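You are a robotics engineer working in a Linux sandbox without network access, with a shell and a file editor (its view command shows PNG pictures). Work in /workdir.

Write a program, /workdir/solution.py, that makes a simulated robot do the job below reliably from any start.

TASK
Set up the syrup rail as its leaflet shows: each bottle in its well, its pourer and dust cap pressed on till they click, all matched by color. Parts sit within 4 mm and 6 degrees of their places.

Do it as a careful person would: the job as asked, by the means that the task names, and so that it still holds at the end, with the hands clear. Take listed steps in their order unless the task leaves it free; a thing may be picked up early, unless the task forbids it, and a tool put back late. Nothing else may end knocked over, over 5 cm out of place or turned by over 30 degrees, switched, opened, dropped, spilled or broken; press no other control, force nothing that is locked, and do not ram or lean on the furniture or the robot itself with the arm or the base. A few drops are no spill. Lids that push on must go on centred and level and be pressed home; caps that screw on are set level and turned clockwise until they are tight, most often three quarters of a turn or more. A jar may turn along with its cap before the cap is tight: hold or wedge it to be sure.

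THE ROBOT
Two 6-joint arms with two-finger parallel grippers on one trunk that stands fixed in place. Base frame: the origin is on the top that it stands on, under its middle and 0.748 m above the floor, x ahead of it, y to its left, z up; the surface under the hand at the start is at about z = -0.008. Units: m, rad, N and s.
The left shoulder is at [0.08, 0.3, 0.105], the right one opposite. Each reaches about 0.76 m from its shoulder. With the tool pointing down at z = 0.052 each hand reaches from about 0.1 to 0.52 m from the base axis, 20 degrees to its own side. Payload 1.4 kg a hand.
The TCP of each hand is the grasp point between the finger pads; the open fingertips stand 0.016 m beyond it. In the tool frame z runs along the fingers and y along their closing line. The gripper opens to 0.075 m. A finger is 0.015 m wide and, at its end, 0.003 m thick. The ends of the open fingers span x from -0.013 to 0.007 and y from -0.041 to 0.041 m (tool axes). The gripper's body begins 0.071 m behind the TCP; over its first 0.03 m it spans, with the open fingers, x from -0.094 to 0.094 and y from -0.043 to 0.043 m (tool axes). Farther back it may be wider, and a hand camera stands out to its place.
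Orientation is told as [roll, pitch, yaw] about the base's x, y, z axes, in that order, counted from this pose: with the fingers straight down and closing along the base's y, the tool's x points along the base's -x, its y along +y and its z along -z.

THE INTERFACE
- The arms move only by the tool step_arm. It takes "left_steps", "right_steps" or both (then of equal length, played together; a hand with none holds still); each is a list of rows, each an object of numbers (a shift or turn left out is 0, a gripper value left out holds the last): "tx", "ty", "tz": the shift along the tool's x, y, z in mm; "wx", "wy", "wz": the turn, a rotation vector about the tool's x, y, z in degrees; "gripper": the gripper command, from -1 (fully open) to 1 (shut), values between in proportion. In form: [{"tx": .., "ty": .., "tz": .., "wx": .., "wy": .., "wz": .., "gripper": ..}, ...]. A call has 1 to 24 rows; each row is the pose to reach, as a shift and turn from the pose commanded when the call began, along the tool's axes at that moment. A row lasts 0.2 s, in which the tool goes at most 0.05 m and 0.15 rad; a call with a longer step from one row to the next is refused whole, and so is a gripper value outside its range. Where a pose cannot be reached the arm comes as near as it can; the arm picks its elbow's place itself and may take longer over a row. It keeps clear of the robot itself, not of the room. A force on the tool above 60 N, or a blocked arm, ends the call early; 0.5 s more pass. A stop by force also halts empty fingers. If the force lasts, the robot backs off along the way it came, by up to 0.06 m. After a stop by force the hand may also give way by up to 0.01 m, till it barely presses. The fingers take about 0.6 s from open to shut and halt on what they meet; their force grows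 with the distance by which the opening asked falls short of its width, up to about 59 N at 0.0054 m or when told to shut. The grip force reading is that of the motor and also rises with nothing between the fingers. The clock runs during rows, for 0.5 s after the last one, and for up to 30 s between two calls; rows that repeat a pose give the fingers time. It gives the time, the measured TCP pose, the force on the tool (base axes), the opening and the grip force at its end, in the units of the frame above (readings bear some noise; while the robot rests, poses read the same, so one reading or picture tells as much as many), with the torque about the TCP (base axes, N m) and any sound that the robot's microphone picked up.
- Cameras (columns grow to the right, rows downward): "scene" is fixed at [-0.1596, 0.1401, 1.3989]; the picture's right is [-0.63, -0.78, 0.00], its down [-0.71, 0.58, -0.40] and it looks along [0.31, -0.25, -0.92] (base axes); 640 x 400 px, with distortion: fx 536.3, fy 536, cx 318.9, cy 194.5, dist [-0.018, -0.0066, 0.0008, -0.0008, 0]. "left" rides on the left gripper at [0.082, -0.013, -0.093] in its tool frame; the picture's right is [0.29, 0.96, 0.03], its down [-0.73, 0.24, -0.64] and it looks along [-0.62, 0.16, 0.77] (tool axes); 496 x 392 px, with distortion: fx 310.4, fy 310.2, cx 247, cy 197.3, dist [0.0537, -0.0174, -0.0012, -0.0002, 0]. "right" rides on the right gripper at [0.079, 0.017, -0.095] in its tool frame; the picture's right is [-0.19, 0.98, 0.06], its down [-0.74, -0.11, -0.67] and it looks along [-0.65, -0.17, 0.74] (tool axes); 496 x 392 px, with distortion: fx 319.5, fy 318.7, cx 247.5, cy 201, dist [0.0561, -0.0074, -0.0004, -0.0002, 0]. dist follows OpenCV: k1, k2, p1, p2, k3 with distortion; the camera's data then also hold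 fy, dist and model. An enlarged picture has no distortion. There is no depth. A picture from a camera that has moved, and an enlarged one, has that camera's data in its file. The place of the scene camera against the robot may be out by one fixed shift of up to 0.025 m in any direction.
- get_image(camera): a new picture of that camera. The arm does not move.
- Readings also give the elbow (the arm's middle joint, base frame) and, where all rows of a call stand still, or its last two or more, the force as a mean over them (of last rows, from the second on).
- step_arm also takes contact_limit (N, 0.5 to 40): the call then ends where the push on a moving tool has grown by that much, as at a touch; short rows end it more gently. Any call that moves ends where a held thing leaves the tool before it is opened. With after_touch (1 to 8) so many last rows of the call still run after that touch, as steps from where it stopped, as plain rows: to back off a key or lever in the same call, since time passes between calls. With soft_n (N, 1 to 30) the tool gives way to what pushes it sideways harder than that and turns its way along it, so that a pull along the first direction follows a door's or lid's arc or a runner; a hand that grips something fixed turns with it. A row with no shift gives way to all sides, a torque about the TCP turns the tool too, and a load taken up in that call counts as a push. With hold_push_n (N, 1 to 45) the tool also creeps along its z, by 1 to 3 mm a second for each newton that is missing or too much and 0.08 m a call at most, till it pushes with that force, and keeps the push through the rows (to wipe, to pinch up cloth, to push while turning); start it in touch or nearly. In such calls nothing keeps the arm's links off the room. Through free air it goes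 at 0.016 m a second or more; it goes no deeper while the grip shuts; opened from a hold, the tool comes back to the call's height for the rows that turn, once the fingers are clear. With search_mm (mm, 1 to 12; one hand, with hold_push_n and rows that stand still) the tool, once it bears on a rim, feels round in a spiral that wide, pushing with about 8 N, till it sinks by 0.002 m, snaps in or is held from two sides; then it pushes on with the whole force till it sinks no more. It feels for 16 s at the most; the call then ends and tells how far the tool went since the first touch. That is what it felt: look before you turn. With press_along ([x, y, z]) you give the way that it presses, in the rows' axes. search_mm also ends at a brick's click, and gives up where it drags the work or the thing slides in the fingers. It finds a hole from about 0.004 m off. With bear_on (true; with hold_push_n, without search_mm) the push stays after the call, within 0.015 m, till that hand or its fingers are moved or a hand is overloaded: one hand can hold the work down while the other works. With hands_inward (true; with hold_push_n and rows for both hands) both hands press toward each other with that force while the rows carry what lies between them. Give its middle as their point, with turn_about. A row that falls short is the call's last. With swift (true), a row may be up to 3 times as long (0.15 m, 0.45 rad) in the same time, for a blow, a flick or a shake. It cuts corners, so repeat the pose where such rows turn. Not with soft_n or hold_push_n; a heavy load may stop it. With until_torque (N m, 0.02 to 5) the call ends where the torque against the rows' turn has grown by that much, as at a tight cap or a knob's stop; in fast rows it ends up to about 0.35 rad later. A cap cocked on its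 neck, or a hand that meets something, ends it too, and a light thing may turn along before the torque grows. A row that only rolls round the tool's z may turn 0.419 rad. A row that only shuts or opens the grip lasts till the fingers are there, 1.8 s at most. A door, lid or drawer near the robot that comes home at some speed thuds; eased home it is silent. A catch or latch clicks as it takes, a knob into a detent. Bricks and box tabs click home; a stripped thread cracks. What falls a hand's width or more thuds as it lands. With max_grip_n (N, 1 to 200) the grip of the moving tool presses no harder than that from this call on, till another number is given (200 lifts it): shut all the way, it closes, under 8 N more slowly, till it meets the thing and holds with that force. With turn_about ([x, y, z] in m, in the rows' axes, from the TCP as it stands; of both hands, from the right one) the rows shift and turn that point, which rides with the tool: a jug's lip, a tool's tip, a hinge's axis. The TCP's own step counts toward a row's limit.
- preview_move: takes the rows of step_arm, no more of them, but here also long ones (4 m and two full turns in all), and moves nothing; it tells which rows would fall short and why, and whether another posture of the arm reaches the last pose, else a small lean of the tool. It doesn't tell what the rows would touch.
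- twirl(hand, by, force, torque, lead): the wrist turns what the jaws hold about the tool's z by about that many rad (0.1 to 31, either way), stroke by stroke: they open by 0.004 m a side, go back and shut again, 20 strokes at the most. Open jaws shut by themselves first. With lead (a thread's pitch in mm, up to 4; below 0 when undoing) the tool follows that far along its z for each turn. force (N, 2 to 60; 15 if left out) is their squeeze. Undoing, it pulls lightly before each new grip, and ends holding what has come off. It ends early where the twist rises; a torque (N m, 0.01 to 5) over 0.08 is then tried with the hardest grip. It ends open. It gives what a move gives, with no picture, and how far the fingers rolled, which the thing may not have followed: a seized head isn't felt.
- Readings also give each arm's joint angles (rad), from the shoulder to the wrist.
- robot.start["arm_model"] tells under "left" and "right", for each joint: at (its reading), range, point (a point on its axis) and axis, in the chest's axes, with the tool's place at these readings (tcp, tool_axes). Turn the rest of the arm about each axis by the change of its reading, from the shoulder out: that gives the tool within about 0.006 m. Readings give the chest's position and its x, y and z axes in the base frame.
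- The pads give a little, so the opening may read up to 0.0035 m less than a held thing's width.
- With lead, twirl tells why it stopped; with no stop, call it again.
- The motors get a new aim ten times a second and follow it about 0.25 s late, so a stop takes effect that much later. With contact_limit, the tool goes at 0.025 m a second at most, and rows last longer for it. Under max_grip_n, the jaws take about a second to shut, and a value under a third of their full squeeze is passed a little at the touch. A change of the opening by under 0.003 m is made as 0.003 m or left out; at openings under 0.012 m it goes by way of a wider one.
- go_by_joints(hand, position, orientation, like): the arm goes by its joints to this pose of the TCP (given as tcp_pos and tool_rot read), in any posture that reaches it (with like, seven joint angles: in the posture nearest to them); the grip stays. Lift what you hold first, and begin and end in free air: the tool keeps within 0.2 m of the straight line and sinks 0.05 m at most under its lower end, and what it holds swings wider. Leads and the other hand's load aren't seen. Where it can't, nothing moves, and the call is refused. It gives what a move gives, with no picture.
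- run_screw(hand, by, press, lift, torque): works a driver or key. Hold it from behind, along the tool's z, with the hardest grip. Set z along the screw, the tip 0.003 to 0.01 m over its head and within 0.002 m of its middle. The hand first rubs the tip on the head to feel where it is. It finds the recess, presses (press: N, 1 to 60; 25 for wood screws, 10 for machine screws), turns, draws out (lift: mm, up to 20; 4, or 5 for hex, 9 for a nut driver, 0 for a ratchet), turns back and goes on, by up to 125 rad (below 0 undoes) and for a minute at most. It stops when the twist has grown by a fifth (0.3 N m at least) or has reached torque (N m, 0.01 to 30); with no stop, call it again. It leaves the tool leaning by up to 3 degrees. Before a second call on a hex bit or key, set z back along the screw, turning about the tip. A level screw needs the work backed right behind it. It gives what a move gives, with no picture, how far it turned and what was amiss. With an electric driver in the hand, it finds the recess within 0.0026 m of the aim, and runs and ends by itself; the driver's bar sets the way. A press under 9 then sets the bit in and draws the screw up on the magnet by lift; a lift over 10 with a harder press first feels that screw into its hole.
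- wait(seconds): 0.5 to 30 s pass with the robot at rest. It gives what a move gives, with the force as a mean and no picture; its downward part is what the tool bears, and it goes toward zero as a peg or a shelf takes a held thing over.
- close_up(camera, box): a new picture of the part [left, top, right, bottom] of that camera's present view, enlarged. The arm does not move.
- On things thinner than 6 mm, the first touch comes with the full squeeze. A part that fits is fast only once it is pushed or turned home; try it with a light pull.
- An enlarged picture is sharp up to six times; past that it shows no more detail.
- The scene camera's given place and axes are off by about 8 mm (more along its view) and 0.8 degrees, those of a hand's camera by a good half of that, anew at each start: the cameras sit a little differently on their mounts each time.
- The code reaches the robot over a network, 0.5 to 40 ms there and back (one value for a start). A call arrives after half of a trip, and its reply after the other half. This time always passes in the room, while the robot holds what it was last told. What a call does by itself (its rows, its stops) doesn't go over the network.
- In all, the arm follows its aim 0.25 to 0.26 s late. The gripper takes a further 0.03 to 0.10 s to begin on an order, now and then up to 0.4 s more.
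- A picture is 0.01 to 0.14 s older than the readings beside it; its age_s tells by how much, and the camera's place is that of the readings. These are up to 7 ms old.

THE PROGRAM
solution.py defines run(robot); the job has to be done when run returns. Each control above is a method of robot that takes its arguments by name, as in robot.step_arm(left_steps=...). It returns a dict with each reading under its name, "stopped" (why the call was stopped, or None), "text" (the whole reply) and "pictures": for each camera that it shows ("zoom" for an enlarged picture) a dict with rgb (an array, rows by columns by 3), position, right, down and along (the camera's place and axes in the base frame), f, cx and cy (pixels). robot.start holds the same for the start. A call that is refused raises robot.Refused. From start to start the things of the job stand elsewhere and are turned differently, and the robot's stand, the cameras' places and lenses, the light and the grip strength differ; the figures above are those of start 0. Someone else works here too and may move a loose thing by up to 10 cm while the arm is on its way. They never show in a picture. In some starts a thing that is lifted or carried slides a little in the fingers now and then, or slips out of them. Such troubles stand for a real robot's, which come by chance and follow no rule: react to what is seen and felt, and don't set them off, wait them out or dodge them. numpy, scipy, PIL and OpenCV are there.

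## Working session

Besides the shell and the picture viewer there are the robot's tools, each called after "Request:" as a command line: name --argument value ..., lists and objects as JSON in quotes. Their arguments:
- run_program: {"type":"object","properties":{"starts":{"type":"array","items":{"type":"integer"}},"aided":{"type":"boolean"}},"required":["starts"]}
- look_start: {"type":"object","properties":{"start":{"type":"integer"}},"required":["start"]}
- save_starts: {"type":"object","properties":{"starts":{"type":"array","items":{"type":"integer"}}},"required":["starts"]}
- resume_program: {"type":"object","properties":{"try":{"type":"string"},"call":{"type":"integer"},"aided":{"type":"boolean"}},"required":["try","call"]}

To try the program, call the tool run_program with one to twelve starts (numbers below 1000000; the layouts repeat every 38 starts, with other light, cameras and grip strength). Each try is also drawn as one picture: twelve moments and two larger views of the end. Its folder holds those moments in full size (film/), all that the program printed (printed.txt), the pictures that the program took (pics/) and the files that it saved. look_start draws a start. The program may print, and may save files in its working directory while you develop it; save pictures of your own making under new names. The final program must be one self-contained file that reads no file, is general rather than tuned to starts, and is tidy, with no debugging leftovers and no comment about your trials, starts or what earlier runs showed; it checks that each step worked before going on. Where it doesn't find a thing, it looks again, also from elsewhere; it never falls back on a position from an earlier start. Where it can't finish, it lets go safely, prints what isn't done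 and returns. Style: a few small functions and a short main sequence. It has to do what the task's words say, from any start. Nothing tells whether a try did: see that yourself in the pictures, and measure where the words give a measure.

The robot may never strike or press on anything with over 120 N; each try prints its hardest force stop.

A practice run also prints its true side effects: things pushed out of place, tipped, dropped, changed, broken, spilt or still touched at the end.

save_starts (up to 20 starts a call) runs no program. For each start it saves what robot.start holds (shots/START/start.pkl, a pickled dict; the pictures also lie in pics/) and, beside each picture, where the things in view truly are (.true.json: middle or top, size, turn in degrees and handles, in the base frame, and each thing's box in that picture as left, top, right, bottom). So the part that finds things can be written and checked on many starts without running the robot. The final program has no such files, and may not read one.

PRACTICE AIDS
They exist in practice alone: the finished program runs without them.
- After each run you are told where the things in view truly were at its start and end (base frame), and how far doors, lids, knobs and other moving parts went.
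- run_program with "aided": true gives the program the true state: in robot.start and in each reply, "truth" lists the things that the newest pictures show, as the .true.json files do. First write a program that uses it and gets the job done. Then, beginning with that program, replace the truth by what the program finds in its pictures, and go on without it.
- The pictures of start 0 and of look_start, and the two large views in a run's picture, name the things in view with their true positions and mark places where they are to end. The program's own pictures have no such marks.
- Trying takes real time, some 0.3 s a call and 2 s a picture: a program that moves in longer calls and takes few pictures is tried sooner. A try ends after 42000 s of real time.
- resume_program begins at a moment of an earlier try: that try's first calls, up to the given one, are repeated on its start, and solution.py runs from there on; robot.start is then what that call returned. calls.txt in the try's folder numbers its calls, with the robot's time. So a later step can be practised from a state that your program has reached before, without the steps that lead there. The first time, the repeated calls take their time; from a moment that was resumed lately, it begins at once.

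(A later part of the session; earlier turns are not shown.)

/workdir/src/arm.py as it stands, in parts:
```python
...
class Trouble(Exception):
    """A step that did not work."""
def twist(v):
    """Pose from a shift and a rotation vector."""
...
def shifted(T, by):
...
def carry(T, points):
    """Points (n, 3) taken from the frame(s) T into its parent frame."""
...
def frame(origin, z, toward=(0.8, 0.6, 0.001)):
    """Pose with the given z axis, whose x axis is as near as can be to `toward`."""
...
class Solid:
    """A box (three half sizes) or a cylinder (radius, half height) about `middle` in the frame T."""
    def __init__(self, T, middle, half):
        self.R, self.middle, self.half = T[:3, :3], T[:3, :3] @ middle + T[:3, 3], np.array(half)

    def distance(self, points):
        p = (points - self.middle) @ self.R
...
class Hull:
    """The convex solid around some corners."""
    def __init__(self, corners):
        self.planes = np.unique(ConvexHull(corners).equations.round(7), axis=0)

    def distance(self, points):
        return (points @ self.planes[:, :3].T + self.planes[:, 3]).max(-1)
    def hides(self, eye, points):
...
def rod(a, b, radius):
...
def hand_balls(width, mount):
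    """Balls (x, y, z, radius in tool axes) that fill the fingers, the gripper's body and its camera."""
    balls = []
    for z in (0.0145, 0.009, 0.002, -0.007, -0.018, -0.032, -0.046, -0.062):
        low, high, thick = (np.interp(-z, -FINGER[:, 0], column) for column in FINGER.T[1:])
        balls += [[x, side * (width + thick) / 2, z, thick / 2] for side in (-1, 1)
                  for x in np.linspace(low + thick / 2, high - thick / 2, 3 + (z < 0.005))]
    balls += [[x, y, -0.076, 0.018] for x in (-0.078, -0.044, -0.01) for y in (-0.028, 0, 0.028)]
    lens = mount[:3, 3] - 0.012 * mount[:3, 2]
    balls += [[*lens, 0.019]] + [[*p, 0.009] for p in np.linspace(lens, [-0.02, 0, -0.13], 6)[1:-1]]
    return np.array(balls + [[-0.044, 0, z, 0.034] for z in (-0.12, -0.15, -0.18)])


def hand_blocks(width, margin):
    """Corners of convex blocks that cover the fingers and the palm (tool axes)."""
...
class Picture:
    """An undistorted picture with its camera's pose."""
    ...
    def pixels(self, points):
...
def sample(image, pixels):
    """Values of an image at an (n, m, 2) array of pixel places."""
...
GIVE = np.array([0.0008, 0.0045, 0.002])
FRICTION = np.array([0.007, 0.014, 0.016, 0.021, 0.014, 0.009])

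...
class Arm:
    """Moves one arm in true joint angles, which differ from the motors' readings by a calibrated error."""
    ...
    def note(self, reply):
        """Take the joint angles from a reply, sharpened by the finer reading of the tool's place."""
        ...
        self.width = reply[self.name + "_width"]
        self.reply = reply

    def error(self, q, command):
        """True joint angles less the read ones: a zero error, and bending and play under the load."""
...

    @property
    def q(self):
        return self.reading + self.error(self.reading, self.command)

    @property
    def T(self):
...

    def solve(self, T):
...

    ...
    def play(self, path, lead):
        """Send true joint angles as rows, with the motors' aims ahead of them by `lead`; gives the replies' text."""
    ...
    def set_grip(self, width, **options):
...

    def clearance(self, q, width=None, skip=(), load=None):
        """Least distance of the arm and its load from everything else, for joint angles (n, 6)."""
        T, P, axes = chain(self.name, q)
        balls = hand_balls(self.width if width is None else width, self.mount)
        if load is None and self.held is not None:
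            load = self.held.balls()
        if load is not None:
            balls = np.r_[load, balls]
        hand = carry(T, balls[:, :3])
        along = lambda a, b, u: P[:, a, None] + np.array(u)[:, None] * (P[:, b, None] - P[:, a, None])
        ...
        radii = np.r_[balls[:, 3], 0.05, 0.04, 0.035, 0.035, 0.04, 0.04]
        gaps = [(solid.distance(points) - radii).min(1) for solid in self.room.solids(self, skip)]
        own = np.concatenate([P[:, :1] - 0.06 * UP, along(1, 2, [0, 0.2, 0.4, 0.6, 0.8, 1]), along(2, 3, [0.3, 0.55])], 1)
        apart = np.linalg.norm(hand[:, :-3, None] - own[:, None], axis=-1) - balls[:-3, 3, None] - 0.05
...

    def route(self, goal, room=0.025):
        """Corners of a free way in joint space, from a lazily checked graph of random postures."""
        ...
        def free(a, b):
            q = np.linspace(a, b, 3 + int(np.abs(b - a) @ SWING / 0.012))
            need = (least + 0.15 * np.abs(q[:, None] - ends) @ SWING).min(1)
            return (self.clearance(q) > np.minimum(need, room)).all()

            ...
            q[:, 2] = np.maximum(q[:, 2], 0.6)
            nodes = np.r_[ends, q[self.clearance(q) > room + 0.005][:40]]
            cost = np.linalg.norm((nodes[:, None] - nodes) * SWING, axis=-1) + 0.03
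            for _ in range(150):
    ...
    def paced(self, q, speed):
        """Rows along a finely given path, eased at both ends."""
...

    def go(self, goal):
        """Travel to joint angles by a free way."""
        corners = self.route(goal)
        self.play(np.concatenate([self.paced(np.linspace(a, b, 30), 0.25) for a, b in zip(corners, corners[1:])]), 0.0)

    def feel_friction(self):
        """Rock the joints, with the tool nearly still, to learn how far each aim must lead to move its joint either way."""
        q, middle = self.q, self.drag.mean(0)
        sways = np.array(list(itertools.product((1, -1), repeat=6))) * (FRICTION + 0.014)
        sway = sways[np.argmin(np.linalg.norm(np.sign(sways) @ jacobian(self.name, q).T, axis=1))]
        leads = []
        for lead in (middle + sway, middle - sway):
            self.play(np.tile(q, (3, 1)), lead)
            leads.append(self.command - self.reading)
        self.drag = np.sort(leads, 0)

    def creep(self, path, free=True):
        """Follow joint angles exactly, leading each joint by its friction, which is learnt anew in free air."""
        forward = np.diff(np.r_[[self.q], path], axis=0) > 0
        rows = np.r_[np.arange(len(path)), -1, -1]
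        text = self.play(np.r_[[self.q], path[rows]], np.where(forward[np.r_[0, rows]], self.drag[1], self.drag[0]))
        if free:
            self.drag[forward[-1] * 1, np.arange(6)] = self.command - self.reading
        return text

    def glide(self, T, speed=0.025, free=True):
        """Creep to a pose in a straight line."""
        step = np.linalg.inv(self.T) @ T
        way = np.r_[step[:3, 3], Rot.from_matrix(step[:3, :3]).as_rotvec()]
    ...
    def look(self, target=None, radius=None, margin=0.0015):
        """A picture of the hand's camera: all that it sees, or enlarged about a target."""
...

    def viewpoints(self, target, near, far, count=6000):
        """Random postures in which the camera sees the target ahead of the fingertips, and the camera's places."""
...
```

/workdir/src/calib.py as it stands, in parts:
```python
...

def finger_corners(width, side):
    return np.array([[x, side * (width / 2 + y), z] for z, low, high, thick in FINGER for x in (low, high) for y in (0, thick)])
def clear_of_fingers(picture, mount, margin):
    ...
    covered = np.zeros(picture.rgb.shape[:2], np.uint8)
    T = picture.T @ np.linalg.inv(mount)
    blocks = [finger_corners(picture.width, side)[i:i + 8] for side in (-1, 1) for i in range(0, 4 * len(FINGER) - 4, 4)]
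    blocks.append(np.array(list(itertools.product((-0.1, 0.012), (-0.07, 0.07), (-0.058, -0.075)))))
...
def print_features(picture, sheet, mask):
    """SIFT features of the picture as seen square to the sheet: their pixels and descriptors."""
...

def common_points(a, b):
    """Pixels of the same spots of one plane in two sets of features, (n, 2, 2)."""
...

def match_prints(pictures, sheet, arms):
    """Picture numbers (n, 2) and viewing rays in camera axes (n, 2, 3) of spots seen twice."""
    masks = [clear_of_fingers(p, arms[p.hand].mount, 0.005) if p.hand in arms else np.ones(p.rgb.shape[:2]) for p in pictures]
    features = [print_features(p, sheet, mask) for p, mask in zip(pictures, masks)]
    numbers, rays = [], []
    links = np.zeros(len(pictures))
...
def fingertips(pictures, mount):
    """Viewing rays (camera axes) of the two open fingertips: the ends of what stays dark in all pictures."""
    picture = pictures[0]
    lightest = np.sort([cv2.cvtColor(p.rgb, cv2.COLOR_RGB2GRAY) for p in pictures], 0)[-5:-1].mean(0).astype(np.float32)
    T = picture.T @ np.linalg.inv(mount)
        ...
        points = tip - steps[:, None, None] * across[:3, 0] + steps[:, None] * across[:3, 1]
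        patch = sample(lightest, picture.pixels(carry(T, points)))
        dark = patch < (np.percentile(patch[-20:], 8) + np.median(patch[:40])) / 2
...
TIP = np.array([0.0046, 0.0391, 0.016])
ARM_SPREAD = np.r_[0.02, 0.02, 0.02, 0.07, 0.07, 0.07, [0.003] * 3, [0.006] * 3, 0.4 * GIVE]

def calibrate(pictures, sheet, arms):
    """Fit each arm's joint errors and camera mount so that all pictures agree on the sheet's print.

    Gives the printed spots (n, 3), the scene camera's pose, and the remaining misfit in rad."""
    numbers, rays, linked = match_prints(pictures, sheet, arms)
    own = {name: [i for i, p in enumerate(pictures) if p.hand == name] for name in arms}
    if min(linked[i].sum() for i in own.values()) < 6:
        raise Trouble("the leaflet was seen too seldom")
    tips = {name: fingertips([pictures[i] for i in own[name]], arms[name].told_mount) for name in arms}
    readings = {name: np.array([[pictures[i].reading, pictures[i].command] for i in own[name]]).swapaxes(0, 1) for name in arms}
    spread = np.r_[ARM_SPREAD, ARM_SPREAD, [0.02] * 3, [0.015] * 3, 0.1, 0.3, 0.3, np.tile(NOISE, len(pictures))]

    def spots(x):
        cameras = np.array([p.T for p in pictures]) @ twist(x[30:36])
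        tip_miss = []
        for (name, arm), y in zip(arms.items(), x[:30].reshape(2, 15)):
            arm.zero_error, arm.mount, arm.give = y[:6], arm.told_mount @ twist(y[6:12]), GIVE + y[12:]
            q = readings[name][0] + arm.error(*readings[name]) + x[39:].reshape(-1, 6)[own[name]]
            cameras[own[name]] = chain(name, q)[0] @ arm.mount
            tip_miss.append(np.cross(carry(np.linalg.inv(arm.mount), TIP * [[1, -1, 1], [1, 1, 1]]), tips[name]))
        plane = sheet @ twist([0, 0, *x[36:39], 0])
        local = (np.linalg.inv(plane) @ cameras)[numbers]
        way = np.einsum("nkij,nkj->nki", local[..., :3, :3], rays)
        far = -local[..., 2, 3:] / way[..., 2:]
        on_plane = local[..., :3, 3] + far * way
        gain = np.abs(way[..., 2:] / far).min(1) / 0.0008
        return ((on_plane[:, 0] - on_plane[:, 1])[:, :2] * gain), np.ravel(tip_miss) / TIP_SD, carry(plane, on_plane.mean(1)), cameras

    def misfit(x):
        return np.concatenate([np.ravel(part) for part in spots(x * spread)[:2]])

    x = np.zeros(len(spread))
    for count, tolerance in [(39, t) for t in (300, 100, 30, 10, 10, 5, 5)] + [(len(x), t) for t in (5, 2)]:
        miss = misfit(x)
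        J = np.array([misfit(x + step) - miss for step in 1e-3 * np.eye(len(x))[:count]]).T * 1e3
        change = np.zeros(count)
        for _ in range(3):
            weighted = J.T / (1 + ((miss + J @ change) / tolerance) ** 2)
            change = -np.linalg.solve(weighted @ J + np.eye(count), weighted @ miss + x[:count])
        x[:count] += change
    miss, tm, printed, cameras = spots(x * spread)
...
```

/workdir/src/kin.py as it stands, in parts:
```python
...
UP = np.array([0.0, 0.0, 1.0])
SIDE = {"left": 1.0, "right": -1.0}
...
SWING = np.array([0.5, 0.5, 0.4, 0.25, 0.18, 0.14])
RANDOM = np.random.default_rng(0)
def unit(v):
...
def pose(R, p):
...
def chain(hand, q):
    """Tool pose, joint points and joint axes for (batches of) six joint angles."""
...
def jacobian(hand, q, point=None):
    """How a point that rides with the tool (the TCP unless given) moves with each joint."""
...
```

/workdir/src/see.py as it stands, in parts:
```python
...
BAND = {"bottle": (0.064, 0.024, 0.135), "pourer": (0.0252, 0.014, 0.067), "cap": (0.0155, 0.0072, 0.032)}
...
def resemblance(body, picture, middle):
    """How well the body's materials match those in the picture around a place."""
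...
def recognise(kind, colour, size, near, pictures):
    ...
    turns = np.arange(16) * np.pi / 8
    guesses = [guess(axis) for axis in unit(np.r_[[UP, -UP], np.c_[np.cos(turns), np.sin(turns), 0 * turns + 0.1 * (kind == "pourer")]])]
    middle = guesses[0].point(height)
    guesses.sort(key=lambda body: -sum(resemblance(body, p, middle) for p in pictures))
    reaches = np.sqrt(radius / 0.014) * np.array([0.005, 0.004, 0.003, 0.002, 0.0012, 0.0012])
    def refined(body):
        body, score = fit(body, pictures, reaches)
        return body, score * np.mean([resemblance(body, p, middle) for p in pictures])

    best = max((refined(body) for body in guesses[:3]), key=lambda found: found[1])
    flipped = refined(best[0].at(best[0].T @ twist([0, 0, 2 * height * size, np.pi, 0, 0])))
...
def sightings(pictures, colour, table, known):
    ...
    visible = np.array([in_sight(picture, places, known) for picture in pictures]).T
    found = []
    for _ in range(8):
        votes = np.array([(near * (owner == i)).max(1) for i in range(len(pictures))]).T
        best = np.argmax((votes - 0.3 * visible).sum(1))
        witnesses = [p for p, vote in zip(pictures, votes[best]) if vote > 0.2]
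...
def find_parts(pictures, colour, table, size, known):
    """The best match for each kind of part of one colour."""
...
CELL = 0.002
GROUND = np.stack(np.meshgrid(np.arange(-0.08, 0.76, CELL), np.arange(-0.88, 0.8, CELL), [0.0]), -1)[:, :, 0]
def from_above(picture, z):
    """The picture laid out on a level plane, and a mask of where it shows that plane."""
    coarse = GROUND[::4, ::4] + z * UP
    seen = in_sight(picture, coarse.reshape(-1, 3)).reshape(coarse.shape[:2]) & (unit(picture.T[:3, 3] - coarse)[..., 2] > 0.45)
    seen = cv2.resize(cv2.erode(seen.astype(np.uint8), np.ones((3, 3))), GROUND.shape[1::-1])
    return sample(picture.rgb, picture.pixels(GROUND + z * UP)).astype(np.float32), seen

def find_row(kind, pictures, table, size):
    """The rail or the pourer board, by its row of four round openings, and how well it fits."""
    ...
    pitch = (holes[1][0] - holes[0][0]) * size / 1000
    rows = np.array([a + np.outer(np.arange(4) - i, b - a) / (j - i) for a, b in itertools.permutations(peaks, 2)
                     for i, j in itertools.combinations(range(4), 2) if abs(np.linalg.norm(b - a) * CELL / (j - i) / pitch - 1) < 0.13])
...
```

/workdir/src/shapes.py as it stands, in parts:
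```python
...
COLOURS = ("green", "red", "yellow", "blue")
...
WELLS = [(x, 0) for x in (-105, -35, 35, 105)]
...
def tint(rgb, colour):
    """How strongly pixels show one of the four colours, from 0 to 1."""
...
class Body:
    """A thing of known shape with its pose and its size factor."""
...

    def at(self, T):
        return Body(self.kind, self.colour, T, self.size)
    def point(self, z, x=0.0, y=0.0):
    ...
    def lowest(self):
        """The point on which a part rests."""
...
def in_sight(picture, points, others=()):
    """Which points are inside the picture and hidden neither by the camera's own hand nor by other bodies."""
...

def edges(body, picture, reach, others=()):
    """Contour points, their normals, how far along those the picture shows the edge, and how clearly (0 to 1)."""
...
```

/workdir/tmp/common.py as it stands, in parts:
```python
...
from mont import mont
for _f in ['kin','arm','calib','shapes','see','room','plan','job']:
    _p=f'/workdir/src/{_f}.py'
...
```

```bash
cd /workdir
python3 - <<'EOF'
s=open('src/arm.py').read()
a=s.index("    def creep"); b=s.index("    def glide")
s=s[:a]+'''    def creep(self, path, free=True):
        """Follow joint angles exactly, leading each joint by its friction, which is learnt anew in free air."""
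        path = np.r_[[self.q], path]
        moving = np.ptp(path, axis=0) * np.maximum(np.linalg.norm(jacobian(self.name, self.q), axis=0), 0.1) > 0.0004
        forward = np.diff(path, axis=0) > 0
        lead = np.where(moving, np.where(forward, self.drag[1], self.drag[0]), self.drag.mean(0))
        text = self.play(np.r_[path, path[[-1, -1]]], np.r_[lead[:1], lead, lead[[-1, -1]]])
        if free:
            self.drag[forward[-1] * 1, np.arange(6)] += 0.5 * moving * (self.command - self.reading - lead[-1])
        return text

'''+s[b:]
s=s.replace("        self.drag = np.sort(leads, 0)\n","        self.drag = np.mean(leads, 0) + np.outer([-1, 1], (np.ptp(leads, axis=0) + np.ptp(self.drag, axis=0)) / 4)\n")
s=s.replace("FRICTION = np.array([0.007, 0.014, 0.016, 0.021, 0.014, 0.009])","FRICTION = np.array([0.006, 0.011, 0.017, 0.017, 0.009, 0.008])")
s=s.replace("        self.R, self.middle, self.half = T[:3, :3], T[:3, :3] @ middle + T[:3, 3], np.array(half)\n","        self.R, self.middle, self.half = T[:3, :3], T[:3, :3] @ middle + T[:3, 3], np.array(half)\n        self.radius = np.linalg.norm(half)\n")
s=s.replace("equations.round(7), axis=0)\n","equations.round(7), axis=0)\n        self.middle, self.radius = np.mean(corners, 0), np.inf\n")
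s=s.replace('''        gaps = [(solid.distance(points) - radii).min(1) for solid in self.room.solids(self, skip)]
''','''        low, high = points.min(0) - radii[:, None], points.max(0) + radii[:, None]
        gaps = []
        for solid in self.room.solids(self, skip):
            near = np.linalg.norm(np.clip(solid.middle, low, high) - solid.middle, axis=1) < solid.radius + 0.05
            gaps.append((solid.distance(points[:, near]) - radii[near]).min(1, initial=0.05))
''')
s=s.replace("def clearance(self, q, width=None, skip=(), load=None):","def clearance(self, q, width=None, skip=()):")
s=s.replace('''        if load is None and self.held is not None:
            load = self.held.balls()
        if load is not None:
            balls = np.r_[load, balls]
''','''        if width is None and self.held:
            balls = np.r_[self.held.balls(), balls]
''').replace('for joint angles (n, 6)."""\n        T, P, axes = chain(self.name, q)','for joint angles (n, 6).\n\n        With a width, the hand is taken to be empty and opened so far."""\n        T, P, axes = chain(self.name, q)')
s=s.replace("[[x, y, -0.076, 0.018] for","[[x, y, -0.076, 0.022] for").replace("[[*lens, 0.019]] + [[*p, 0.009]","[[*lens, 0.023]] + [[*p, 0.012]").replace("[[-0.044, 0, z, 0.034]","[[-0.044, 0, z, 0.037]")
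s=s.replace('''            nodes = np.r_[ends, q[self.clearance(q) > room + 0.005][:40]]
''','''            T = chain(self.name, ends)[0][:, None]
            away = RANDOM.uniform(0, 0.1, (2, 30, 1)) * UP - RANDOM.uniform(0, 0.1, (2, 30, 1)) * T[..., :3, 2]
            exits, margin = self.solve(shifted(T, away + RANDOM.normal(0, 0.05 * spread, away.shape)).reshape(-1, 4, 4))
            exits = RANDOM.permutation(exits[(margin > 0.03) & (self.clearance(exits) > 0.7 * room)])[:20]
            nodes = np.r_[ends, exits, q[self.clearance(q) > room + 0.005][:35]]
''').replace("0.15 * np.abs(q[:, None] - ends)","0.12 * np.abs(q[:, None] - ends)")
a=s.index("    def go(self"); b=s.index("    def feel_friction")
s=s[:a]+'''    def go(self, goal):
        """Travel to joint angles by a free way, creeping where it is narrow."""
        corners = self.route(goal)
        for a, b in zip(corners, corners[1:]):
            q = np.linspace(a, b, 40)
            wide = np.flatnonzero(self.clearance(q) > 0.02)
            first, last = wide[[0, -1]] if len(wide) > 4 else (39, 39)
            if first > 0:
                self.creep(self.paced(q[:first + 1], 0.05), free=False)
            if last > first:
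                self.play(self.paced(q[first:last + 1], 0.17 if self.held else 0.25), self.drag.mean(0))
            if last < 39:
                self.creep(self.paced(q[last:], 0.05), free=False)

    def rest(self, seconds=0.5):
        self.note(self.robot.wait(seconds=seconds))

'''+s[b:]
a=s.index("    def viewpoints")
s=s[:a]+'''    def sees(self, q, points):
        """Which points (k, 3) the camera sees past its own hand in each posture (n, 6)."""
        own = Picture({**self.lens, "f": 1.1 * self.lens["f"]}, self.mount)
        own.blocks = [Hull(block) for block in hand_blocks(self.width, 0.004)]
        local = carry(np.linalg.inv(chain(self.name, q)[0]), points).reshape(-1, 3)
        return in_sight(own, local, [self.held] if self.held else []).reshape(len(q), len(points))

    def viewpoints(self, points, near, far, skip=(), around=None):
        """Random free postures that face some points, the ways from those to the camera, and the share seen of them."""
        target = points.mean(0)
        back = unit(RANDOM.normal(size=(12000, 3)) + 0.7 * UP)
        sight = frame(np.zeros(3), RANDOM.uniform([-0.45, -0.42, 1], [0.45, -0.1, 1], back.shape))
        cameras = frame(target + back * RANDOM.uniform(near, far, (len(back), 1)), -back, RANDOM.normal(size=back.shape))
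        T = cameras @ np.linalg.inv(self.mount @ sight)
        if around is not None:
            T = np.r_[chain(self.name, around + RANDOM.normal(size=(600, 6)) * RANDOM.uniform(0.02, 0.07, (600, 1)) / SWING)[0], T]
        q, margin = self.solve(T)
        q = q[(margin > 0.08) & (strain(q) < 1)][:900]
        q = np.r_[[self.q], q]
        q = q[self.clearance(q) > 0.028]
        if not len(q):
            raise Trouble(f"the {self.name} camera finds no place to look from")
        eyes = (chain(self.name, q)[0] @ self.mount)[:, :3, 3]
        lines = target + np.linspace(0.15, 0.9, 20)[:, None, None] * (eyes - target)
        gap = np.min([solid.distance(lines).min(0) for solid in self.room.solids(self, skip)], 0)
        return q, eyes - target, self.sees(q, points).mean(1) * np.clip(0.5 + gap / 0.02, 0.1, 1)


def strain(q):
    """How near postures come to those in which the arm is inexact: folded back, stretched, or with the wrist in line."""
    return (((-0.5 - q[..., 1]) / 0.5).clip(0) ** 2 + ((0.85 - q[..., 2]) / 0.35).clip(0) ** 2
            + ((0.65 - np.sin(q[..., 4])) / 0.27).clip(0) ** 2 + ((np.abs(q[..., 0]) - 1.7) / 0.4).clip(0) ** 2)
'''
open('src/arm.py','w').write(s)

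s=open('src/calib.py').read()
a=s.index("def finger_corners"); b=s.index("def common_points")
s=s[:a]+'''def print_features(picture, sheet):
    """SIFT features of the picture as seen square to the sheet: their pixels, descriptors and places on it."""
    u, v = np.meshgrid(np.arange(-0.36, 0.36, 0.0009), np.arange(-0.25, 0.25, 0.0009))
    places = (sheet[:3, 3] + u[..., None] * sheet[:3, 0] + v[..., None] * sheet[:3, 1]).astype(np.float32)
    grey = sample(cv2.cvtColor(picture.rgb, cv2.COLOR_RGB2GRAY), picture.pixels(places))
    points, descriptors = cv2.SIFT_create(900, contrastThreshold=0.025).detectAndCompute(grey, sight_mask(picture, places))
    if len(points) < 30:
        return None
    places = sample(places, np.array([[p.pt for p in points]]))[0]
    return picture.pixels(places), descriptors, places


'''+s[b:]
a=s.index("    masks = ["); b=s.index("    numbers, rays = [], []")
s=s[:a]+"    features = [print_features(p, sheet) for p in pictures]\n"+s[b:]
s=s.replace("match_prints(pictures, sheet, arms)","match_prints(pictures, sheet)")
a=s.index("def calibrate")
s=s[:a]+'''def calibrate(pictures, sheet, arms):
    """Fit each arm's joint errors and camera mount so that all pictures agree on the sheet's print; gives the printed spots."""
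    numbers, rays, linked = match_prints(pictures, sheet)
    own = {name: [i for i, p in enumerate(pictures) if p.hand == name] for name in arms}
    if min(linked[i].sum() for i in own.values()) < 9:
        raise Trouble("the leaflet was seen too seldom")
    tips = {name: fingertips([pictures[i] for i in own[name]], arms[name].told_mount) for name in arms}
    readings = {name: np.array([[pictures[i].reading, pictures[i].command] for i in own[name]]).swapaxes(0, 1) for name in arms}
    spread = np.r_[ARM_SPREAD, ARM_SPREAD, 0.1, 0.3, 0.3, np.full(6 * len(pictures), 0.0015)]

    def spots(x):
        cameras = np.zeros((len(pictures), 4, 4))
        tip_miss = []
        for (name, arm), y in zip(arms.items(), x[:30].reshape(2, 15)):
            arm.zero_error, arm.mount, arm.give = y[:6], arm.told_mount @ twist(y[6:12]), GIVE + y[12:]
            q = readings[name][0] + arm.error(*readings[name]) + x[33:].reshape(-1, 6)[own[name]]
            cameras[own[name]] = chain(name, q)[0] @ arm.mount
            tip_miss.append(np.cross(carry(np.linalg.inv(arm.mount), TIP * [[1, -1, 1], [1, 1, 1]]), tips[name]))
        plane = sheet @ twist([0, 0, *x[30:33], 0])
        local = (np.linalg.inv(plane) @ cameras)[numbers]
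        way = np.einsum("nkij,nkj->nki", local[..., :3, :3], rays)
        far = -local[..., 2, 3:] / way[..., 2:]
        on_plane = local[..., :3, 3] + far * way
        gain = np.abs(way[..., 2:] / far).min(1) / 0.0008
        return (on_plane[:, 0] - on_plane[:, 1])[:, :2] * gain, np.ravel(tip_miss) / 0.0005, carry(plane, on_plane.mean(1))

    def misfit(x):
        return np.concatenate([np.ravel(part) for part in spots(x * spread)[:2]])

    x = np.zeros(len(spread))
    for count, tolerance in [(33, t) for t in (300, 100, 30, 10, 10, 5, 5)] + [(len(x), t) for t in (5, 2)]:
        miss = misfit(x)
        J = np.array([misfit(x + step) - miss for step in 1e-3 * np.eye(len(x))[:count]]).T * 1e3
        change = np.zeros(count)
        for _ in range(3):
            weighted = J.T / (1 + ((miss + J @ change) / tolerance) ** 2)
            change = -np.linalg.solve(weighted @ J + np.eye(count), weighted @ miss + x[:count])
        x[:count] += change
    miss, _, printed = spots(x * spread)
    log("calibrated", np.median(np.abs(miss)), linked.sum(), len(pictures), [a.zero_error * 1000 for a in arms.values()])
    if np.median(np.abs(miss)) > 2:
        raise Trouble("the pictures of the leaflet do not agree")
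    return printed[np.abs(miss).max(1) < 3]
'''
s=s.replace("    picture = pictures[0]\n    lightest","    lightest").replace("    T = picture.T @ np.linalg.inv(mount)\n    steps","    T = pictures[0].T @ np.linalg.inv(mount)\n    steps").replace("patch = sample(lightest, picture.pixels","patch = sample(lightest, pictures[0].pixels")
open('src/calib.py','w').write(s)

s=open('src/shapes.py').read()
s=s.replace('''def edges(body''','''def sight_mask(picture, places):
    """The same as a mask for a fine grid of places (n, m, 3), with a margin."""
    coarse = places[2::5, 2::5]
    seen = in_sight(picture, coarse.reshape(-1, 3)).reshape(coarse.shape[:2])
    return cv2.resize(cv2.erode(seen.astype(np.uint8), np.ones((3, 3))), places.shape[1::-1])


def edges(body''')
s=s.replace('''    def at(self, T):''','''    @property
    def name(self):
        return f"{self.colour} {self.kind}" if self.colour else self.kind

    def at(self, T):''')
open('src/shapes.py','w').write(s)
s=open('src/see.py').read()
a=s.index("    coarse = GROUND"); b=s.index("    return sample(picture.rgb, picture.pixels(GROUND")
s=s[:a]+"    seen = sight_mask(picture, GROUND + z * UP) * (unit(picture.T[:3, 3] - z * UP - GROUND)[..., 2] > 0.45)\n"+s[b:]
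s=s.replace('''    found = []
    for row in rows[np.argsort(-np.sqrt(sample(votes, rows[..., ::-1]).clip(0)).sum(1))[:4]]:
        ends = sample(GROUND, row[None, [0, 3], ::-1])[0]
''','''    found = []
    best = sample(GROUND, rows[np.argsort(-np.sqrt(sample(votes, rows[..., ::-1]).clip(0)).sum(1))[:3], ::3, ::-1])
    for ends in np.r_[best, best[:, ::-1]]:
''').replace("itertools.permutations(peaks, 2)","itertools.combinations(peaks, 2)")
s=s.replace("np.r_[[UP, -UP], np.c_","np.r_[[UP], np.c_")
s=s.replace('''        return body, score * np.mean([resemblance(body, p, middle) for p in pictures])
''','''        stable = kind == "cap" or body.T[2, 2] > -0.8
        return body, stable * score * np.mean([resemblance(body, p, middle) for p in pictures])
''')
s=s.replace("    guesses.sort(key","    guesses[1:] = sorted(guesses[1:], key").replace("guesses[:3]","guesses[:4]")
s+='''

def label_patch(rail, well, side):
    """Points (1, n, 3) on the rail's flank where the label of a well would be."""
    x, z = np.meshgrid(WELLS[well][0] + np.arange(-24, 25, 3), np.arange(20, 38, 3))
    return carry(rail.T, np.c_[x.ravel(), np.full(x.size, 42 * side), z.ravel()] * rail.size / 1000)[None]


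def read_labels(rail, pictures):
    """The colours of the wells in their order along the rail, or None if its labels were not seen well."""
    votes = np.zeros((2, 4, 4))
    for picture, side, well in itertools.product(pictures, (0, 1), range(4)):
        patch = label_patch(rail, well, 2 * side - 1)
        if unit(picture.T[:3, 3] - patch[0, 0]) @ rail.T[:3, 1] * (2 * side - 1) > 0.15 and in_sight(picture, patch[0]).all():
            on, above = (sample(picture.rgb, picture.pixels(patch + lift * UP)) for lift in (0, 0.04))
            seen = [np.percentile(tint(on, colour), 60) - np.percentile(tint(above, colour), 60) for colour in COLOURS]
            votes[side, well] = np.maximum(votes[side, well], np.clip(seen, 0, 0.3))
    ranking = sorted((votes[:, range(4), order].sum(1).max(), order) for order in itertools.permutations(range(4)))
    log("labels", ranking[-2:])
    return [COLOURS[i] for i in ranking[-1][1]] if ranking[-1][0] > max(0.55, ranking[-2][0] + 0.12) else None


def find_heaps(pictures, table, things):
    """Solids over the large patches of cloth on the table."""
    views = [from_above(picture, table + 0.02) for picture in pictures]
    share = sum((tint(rgb, "green") > 0.05) * seen for rgb, seen in views) / (sum(seen for _, seen in views) + 0.1)
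    for thing in things:
        share[np.linalg.norm(GROUND[..., :2] - thing.point(0.05)[:2], axis=-1) < 0.07] = 0
    mask = cv2.morphologyEx((cv2.blur(share, (9, 9)) > 0.7).astype(np.uint8), cv2.MORPH_OPEN, np.ones((29, 29)))
    heaps = []
    for outline in cv2.findContours(mask, cv2.RETR_EXTERNAL, cv2.CHAIN_APPROX_SIMPLE)[0]:
        columns, rows = cv2.approxPolyDP(cv2.convexHull(outline), 4, True)[:, 0].T
        foot = GROUND[rows, columns] + table * UP
        heaps.append(Hull(np.r_[foot, foot + 0.05 * UP, 0.7 * foot + 0.3 * foot.mean(0) + 0.15 * UP]))
    return heaps


def clutter(pictures, table):
    """For each cell of the ground, its distance from anything but bare table."""
    views = [from_above(picture, table) for picture in pictures]
    odd = 0.0
    for rgb, seen in views:
        shade = cv2.GaussianBlur(np.log(rgb + 25), (0, 0), 1)
        edge = np.linalg.norm(cv2.morphologyEx(shade, cv2.MORPH_GRADIENT, np.ones((3, 3))), axis=-1)
        odd = odd + cv2.dilate(((edge > 0.22) * seen).astype(np.uint8), np.ones((5, 5)))
    count = sum(seen for _, seen in views)
    _, labels, stats, _ = cv2.connectedComponentsWithStats((odd < 0.4 * count).astype(np.uint8))
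    return cv2.distanceTransform((labels > 0).astype(np.uint8), cv2.DIST_L2, 3) * CELL
'''
open('src/see.py','w').write(s)
EOF
cat > src/room.py <<'EOF'


# ---------------------------------------------------------------- the room as far as it is known

PARK = np.array([-0.5, -0.6, 1.9, 1.0, 1.57, 0.0])
LEAFLET_LEAN = 0.54
# Height above the rail's foot of each part's lower end when it is home, and of the opening that it enters.
SEAT = {"bottle": 0.010, "pourer": 0.126, "cap": 0.167}
MOUTH = {"bottle": 0.045, "pourer": 0.145, "cap": 0.193}


class Room:
    """The arms, and where the things stand. Until it has been looked over, all that lies low counts as filled."""

    def __init__(self, robot):
        self.table, self.surveyed = 0.0, False
        self.leaflet = Hull([[x, y, z] for y in (-0.55, 0.55) for x, z in ((0.39, 0), (0.54, 0.26), (0.95, 0.26), (0.95, 0))])
        self.things, self.heaps, self.order, self.done = {}, [], None, set()
        self.arms = {name: Arm(robot, name, self) for name in SIDE}

    def solids(self, arm, skip=()):
        solids = [Solid(np.eye(4), [0, 0, self.table - 1.003], [3, 3, 1]), rod(np.zeros(3), np.array([-0.1, 0, 0.6]), 0.05), self.leaflet]
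        if not self.surveyed and "unknown" not in skip:
            solids.append(Solid(np.eye(4), [0.6, 0, 0], [0.52, 1.5, 0.15]))
        others = [a for a in self.arms.values() if a is not arm] + [t for name, t in self.things.items() if name not in skip]
        return solids + self.heaps + [solid for other in others for solid in other.solids()]

    def seat(self, kind, colour):
        """A part as it is to stand in the rail."""
        rail = self.things["rail"]
        return Body(kind, colour, pose(rail.T[:3, :3], rail.point(SEAT[kind], WELLS[self.order.index(colour)][0] / 1000)), rail.size)

    def put(self, thing):
        """Note where a thing is; what stands in the rail goes with it."""
        self.things[thing.name] = thing
        if thing.kind == "rail":
            for kind, colour in self.done:
                self.put(self.seat(kind, colour))

    def level(self, thing):
        """Take the table's height from a thing that was just seen resting on it or on the board."""
        foot = thing.T[:3, 3] if thing.kind == "rail" else thing.lowest()
        board = self.things.get("board")
        on_board = board and (np.abs(carry(np.linalg.inv(board.T), foot[None])[0, :2]) < np.array([0.12, 0.1]) * board.size).all()
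        table = foot[2] - (0.008 * board.size if on_board else 0)
        if abs(table - self.things["rail"].T[2, 3]) < 0.018:
            self.table = table
            if board:
                board.T[2, 3] = table - 0.002


def tour(arm, postures):
    """Pictures from all postures that can be reached, nearest first."""
    pictures, postures = [], list(postures)
    while postures:
        try:
            arm.go(postures.pop(int(np.argmin([np.abs(q - arm.q).max() for q in postures]))))
        except Trouble:
            continue
        arm.rest(0.8)
        pictures.append(arm.look(margin=0.005))
    arm.go(PARK)
    return pictures


def raise_arms(room):
    for arm in room.arms.values():
        lifted = shifted(arm.T @ twist([0, 0, 0, 0, -0.3, 0]), [-0.01, 0, 0.09])
        arm.play(arm.paced(np.linspace(arm.q, arm.solve(lifted)[0], 20), 0.15), 0.0)
    for arm in room.arms.values():
        arm.go(PARK)


def leaflet_views(arm, sheet, count):
    """Pictures of the leaflet from postures that differ as much as they can."""
    q, ways, _ = map(np.concatenate, zip(*(arm.viewpoints(sheet[None, :3, 3], 0.22, 0.55) for _ in range(3))))
    q = q[np.argsort(-unit(ways) @ sheet[:3, 2])[:max(count, (unit(ways) @ sheet[:3, 2] > 0.6).sum())]]
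    chosen = [0]
    while len(chosen) < count:
        chosen.append(np.argmax(np.linalg.norm((q[:, None] - q[chosen]) * [1, 1, 1, 1, 1, 0.5], axis=-1).min(1)))
    return tour(arm, q[chosen])


def learn_arms(room):
    """Find the leaflet, calibrate both arms on its print, and note the space that it takes."""
    sheet_at = lambda y: frame([0.54, y, 0.12], [-np.cos(LEAFLET_LEAN), 0, np.sin(LEAFLET_LEAN)], [0, -1, 0])
    pictures = [p for arm in room.arms.values() for p in leaflet_views(arm, sheet_at(0.12 * SIDE[arm.name]), 3)]
    for count in (13, 8, 8):
        features = [print_features(p, sheet_at(0.15 * SIDE[p.hand])) for p in pictures]
        places = np.concatenate([[[0, 0, 0.1]]] + [f[2] for f in features if f])
        sheet = sheet_at(np.median(places[(places[:, 2] > 0.04) & (places[:, 2] < 0.26), 1]))
        log("leaflet y", sheet[1, 3])
        pictures += [p for arm in room.arms.values() for p in leaflet_views(arm, sheet, count)]
        try:
            printed = calibrate(pictures, sheet, room.arms)
        except Trouble:
            continue
        normal = np.linalg.svd(printed - printed.mean(0), full_matrices=False)[2][2]
        stand = frame(printed.mean(0), UP, normal * np.sign(normal[0]))
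        low, high = np.percentile(carry(np.linalg.inv(stand), printed), [0.2, 99.8], axis=0)
        foot, top, lean = -stand[2, 3] - 0.01, high[2] + 0.018, np.tan(np.arcsin(abs(normal[2])))
        outline = ((foot * lean, foot), (top * lean, top), (top * lean + 0.035, foot))
        room.leaflet = Hull(carry(stand, np.array([[x, y, z] for y in (low[1] - 0.016, high[1] + 0.016) for x, z in outline])))
        return
    raise Trouble("the arms could not be calibrated on the leaflet")


def sweep(room):
    """Pictures that show each place within reach a few times."""
    pictures = []
    cells = GROUND[::20, ::20].reshape(-1, 3) + (room.table + 0.02) * UP
    for arm in room.arms.values():
        arm.set_grip(0.075)
        reach = np.linalg.norm(cells - [0.06, 0.3 * SIDE[arm.name], 0], axis=1)
        own = cells[(cells[:, 1] * SIDE[arm.name] > -0.1) & (cells[:, 0] > -0.02) & (reach > 0.09) & (reach < 0.6)]
        q = np.concatenate([arm.viewpoints(cell[None], 0.3, 0.45)[0][:40] for cell in RANDOM.permutation(own)[:12]])
        eyes = (chain(arm.name, q)[0] @ arm.mount)[:, None, :3, 3]
        shown = arm.sees(q, own) & arm.sees(q, own + 0.06 * UP) & np.array([~room.leaflet.hides(eye[0], own) for eye in eyes])
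        shown &= (np.linalg.norm(eyes - own, axis=-1) < 0.55) & (unit(eyes - own)[..., 2] > 0.55)
        need, chosen = np.ones(len(own)), []
        for _ in range(9):
            chosen.append(np.argmax(shown @ need))
            need[shown[chosen[-1]]] *= 0.35
            shown[np.linalg.norm(eyes[:, 0] - eyes[chosen[-1], 0], axis=1) < 0.04] = False
        pictures += tour(arm, q[chosen])
    for picture in pictures:
        picture.blocks.append(room.leaflet)
    return pictures


def flank_views(room):
    """Pictures of both flanks of the rail, as square as the cameras can get."""
    rail, pictures = room.things["rail"], []
    for arm in room.arms.values():
        postures = []
        for side in (-1, 1):
            points = np.array([rail.point(0.03, x / 1000, 0.045 * side) for x, _ in WELLS])
            q, ways, share = arm.viewpoints(points, 0.25, 0.45, skip=("unknown", "rail"))
            postures.append(q[np.argmax(share * np.minimum(unit(ways) @ rail.T[:3, 1] * side, 0.6))])
        pictures += tour(arm, postures)
    return pictures


def survey(room):
    """Look the table over and note the rail, the board, the loose parts and the cloth."""
    room.surveyed = False
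    room.pictures = pictures = sweep(room)
    known = room.things.get("rail")
    rail, score = find_row("rail", pictures, room.table, known.size if known else 1.0)
    log("rail", score, rail and (rail.T[:3, 3], rail.size))
    if score > 0.3:
        room.put(known.at(rail.T) if known else rail)
    elif not known:
        raise Trouble("the rail was not found")
    rail = room.things["rail"]
    room.table = rail.T[2, 3]
    room.order = room.order or read_labels(rail, pictures) or read_labels(rail, pictures + flank_views(room))
    if not room.order:
        raise Trouble("the rail's labels could not be read")
    board, score = find_row("board", pictures, room.table, rail.size)
    log("board", score, board and board.T[:3, 3])
    if score > 0.2:
        room.put(board)
    block = Hull([rail.point(z, x, y) for x in (-0.15, 0.15) for y in (-0.045, 0.045) for z in (-0.01, 0.045)])
    for picture in pictures:
        picture.blocks.append(block)
    placed = [room.seat(*part) for part in room.done]
    for colour in COLOURS:
        for part in find_parts(pictures, colour, room.table, rail.size, placed):
            if (part.kind, colour) not in room.done:
                room.put(part)
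                log("found", part.name, part.score, part.point(BAND[part.kind][2] / 2), part.T[:3, 2])
    room.heaps = find_heaps(pictures, room.table, [t for t in room.things.values() if t.colour == "green"])
    room.surveyed = True
EOF
cat > src/debug.py <<'EOF'


import pickle, time
np.set_printoptions(precision=3, suppress=True, linewidth=200)
DEBUG = {"shots": []}
def log(*a):
    r = DEBUG.get("room")
    t = max(x.reply["time_s"] for x in r.arms.values()) if r else 0
    print("%5.0f" % t, *[round(float(x), 3) if isinstance(x, (float, np.floating)) else x for x in a], flush=True)
def plain(x):
    if isinstance(x, (Picture, Body, Hull, Solid, Room, Arm)):
        return {"@": type(x).__name__, **{k: plain(v) for k, v in x.__dict__.items() if k not in ("robot", "room")}}
    if isinstance(x, dict): return {k: plain(v) for k, v in x.items()}
    if isinstance(x, (list, tuple)): return [plain(v) for v in x]
    return x
def revive(x):
    if isinstance(x, dict) and "@" in x:
        o = globals()[x["@"]].__new__(globals()[x["@"]]); o.__dict__.update({k: revive(v) for k, v in x.items() if k != "@"})
        if x["@"] == "Room":
            for a in o.arms.values(): a.room = o
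        return o
    if isinstance(x, dict): return {k: revive(v) for k, v in x.items()}
    if isinstance(x, list): return [revive(v) for v in x]
    return x
def keep(name, x): pickle.dump(plain(x), open(name + ".pkl", "wb"))
def fetch(path): return revive(pickle.load(open(path, "rb")))
EOF
cat > src/exp9.py <<'EOF'

def run(robot):
    room=DEBUG['room']=Room(robot)
    raise_arms(room); learn_arms(room)
    try: survey(room)
    finally:
        room.truth={t['name']:t for c in('scene','left','right') for t in robot.get_image(camera=c).get('truth',[])}
        keep('room',room); log('cpu',time.process_time()); print(' '*3000)
EOF
cat > build.sh <<'EOF'
#!/bin/bash
# usage: build.sh extra...   (development build with logging)
cd /workdir; F="src/kin.py src/arm.py src/shapes.py src/calib.py src/see.py src/room.py"
for f in plan job; do [ -f src/$f.py ] && F="$F src/$f.py"; done
cat $F src/debug.py "$@" > solution.py && python3 -m py_compile solution.py
EOF
chmod +x build.sh; ./build.sh src/exp9.py; sed -i "s/'plan','job'\]/'plan','job','debug']/" tmp/common.py; python3 -m pyflakes solution.py 2>&1 | head
```

```text
python3.13: No module named pyflakes
```

Request:
run_program --starts '[17]' --aided true

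```text
start 17: the program ran to its end; ended at 246 s after 186 calls; force stops 0; side effects: none; picture: runs/018_start17/film.png
truly, at the start (base frame, m): syrup rail middle [0.331, -0.167, 0.019], turned -91.0 degrees; mint bottle middle [0.438, -0.092, 0.018], turned -177.0 degrees; grenadine bottle middle [0.179, 0.168, 0.018], turned -82.0 degrees; honey bottle middle [0.307, 0.042, 0.068], turned -84.0 degrees; curacao bottle middle [0.533, 0.155, 0.02], turned -89.0 degrees; green pourer middle [0.407, -0.575, 0.011], turned 122.0 degrees; green dust cap middle [0.218, -0.603, 0.012], turned -3.0 degrees; red pourer middle [0.392, -0.402, 0.011], turned -43.0 degrees; red dust cap middle [0.208, -0.45, 0.012], turned 29.0 degrees; yellow pourer middle [0.4, -0.652, 0.011], turned 173.0 degrees; yellow dust cap middle [0.215, -0.402, 0.012], turned 24.0 degrees; blue pourer middle [0.452, -0.465, 0.014], turned 168.0 degrees; blue dust cap middle [0.224, -0.558, 0.012], turned 53.0 degrees; pourer board middle [0.287, -0.509, 0.011], turned -90.0 degrees; syrup bottle board middle [0.353, 0.089, 0.005], turned -90.0 degrees; folded green t-shirt middle [0.088, -0.837, 0.007]
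truly, at the end (base frame, m): syrup rail middle [0.331, -0.167, 0.019], turned -91.0 degrees; mint bottle middle [0.438, -0.092, 0.018], turned -177.0 degrees; grenadine bottle middle [0.179, 0.168, 0.018], turned -82.0 degrees; honey bottle middle [0.307, 0.042, 0.068], turned -84.0 degrees; curacao bottle middle [0.533, 0.155, 0.02], turned -89.0 degrees; green pourer middle [0.407, -0.575, 0.011], turned 122.0 degrees; red pourer middle [0.392, -0.402, 0.011], turned -43.0 degrees; red dust cap middle [0.208, -0.45, 0.012], turned 29.0 degrees; yellow pourer middle [0.4, -0.652, 0.011], turned 173.0 degrees; yellow dust cap middle [0.215, -0.402, 0.012], turned 24.0 degrees; blue pourer middle [0.452, -0.465, 0.014], turned 168.0 degrees; blue dust cap middle [0.224, -0.558, 0.012], turned 53.0 degrees; pourer board middle [0.287, -0.509, 0.011], turned -90.0 degrees; syrup rail leaflet middle [0.573, -0.288, 0.127], turned -95.0 degrees; syrup bottle board middle [0.353, 0.089, 0.005], turned -90.0 degrees
```

```bash
cd /workdir && grep -v '^ *$' runs/018*/printed.txt | tr -s ' '; tail -4 runs/018*/calls.txt | cut -c1-150
```

```text
 39 leaflet y -0.161
 139 calibrated 0.325 30 32 [array([ 2.706, -2.693, 0.724, -12.854, 24.334, 61.615]), array([ -6.886, -0.704, -6.217, -18.271, -36.434, -27.275])]
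 212 rail 0.591 (array([ 0.333, -0.166, -0.005]), np.float64(0.9349687644981375))
 212 labels [(np.float64(0.5470621287822723), (1, 2, 3, 0)), (np.float64(0.6081535443663597), (3, 2, 1, 0))]
 236 labels [(np.float64(0.6000000238418579), (1, 2, 3, 0)), (np.float64(1.0087187886238098), (3, 2, 1, 0))]
 236 board 0.448 [ 0.285 -0.507 -0.007]
 236 found green bottle 0.296 [ 0.442 -0.093 0.011] [-0.002 -1. -0.025]
 236 found green cap 0.224 [ 0.225 -0.6 0.001] [-0.179 -0.982 0.061]
 236 found green pourer 0.206 [ 0.413 -0.574 -0. ] [ 0.561 -0.827 -0.027]
 236 found red bottle 0.472 [0.18 0.168 0.018] [-0.999 0.029 -0.015]
 236 found red pourer 0.267 [ 0.394 -0.402 0.002] [-0.745 0.665 0.056]
 236 found red cap 0.253 [0.191 0.192 0.026] [ 1. -0.022 0.022]
 236 found yellow pourer 0.194 [ 0.404 -0.648 0.001] [ 0.989 -0.118 -0.086]
 236 found yellow bottle 0.11 [0.307 0.044 0.061] [ 0.058 -0.034 0.998]
 236 found blue bottle 0.656 [0.531 0.158 0.015] [ 0.999 0.031 -0.021]
 236 found blue cap 0.388 [ 0.23 -0.555 0.002] [-0.945 0.322 0.059]
 236 found blue pourer 0.233 [ 0.455 -0.466 0.004] [0.104 0.936 0.338]
 236 cpu 23.377
183 236.0 s step_arm
184 246.2 s get_image
185 246.2 s get_image
186 246.2 s get_image
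```

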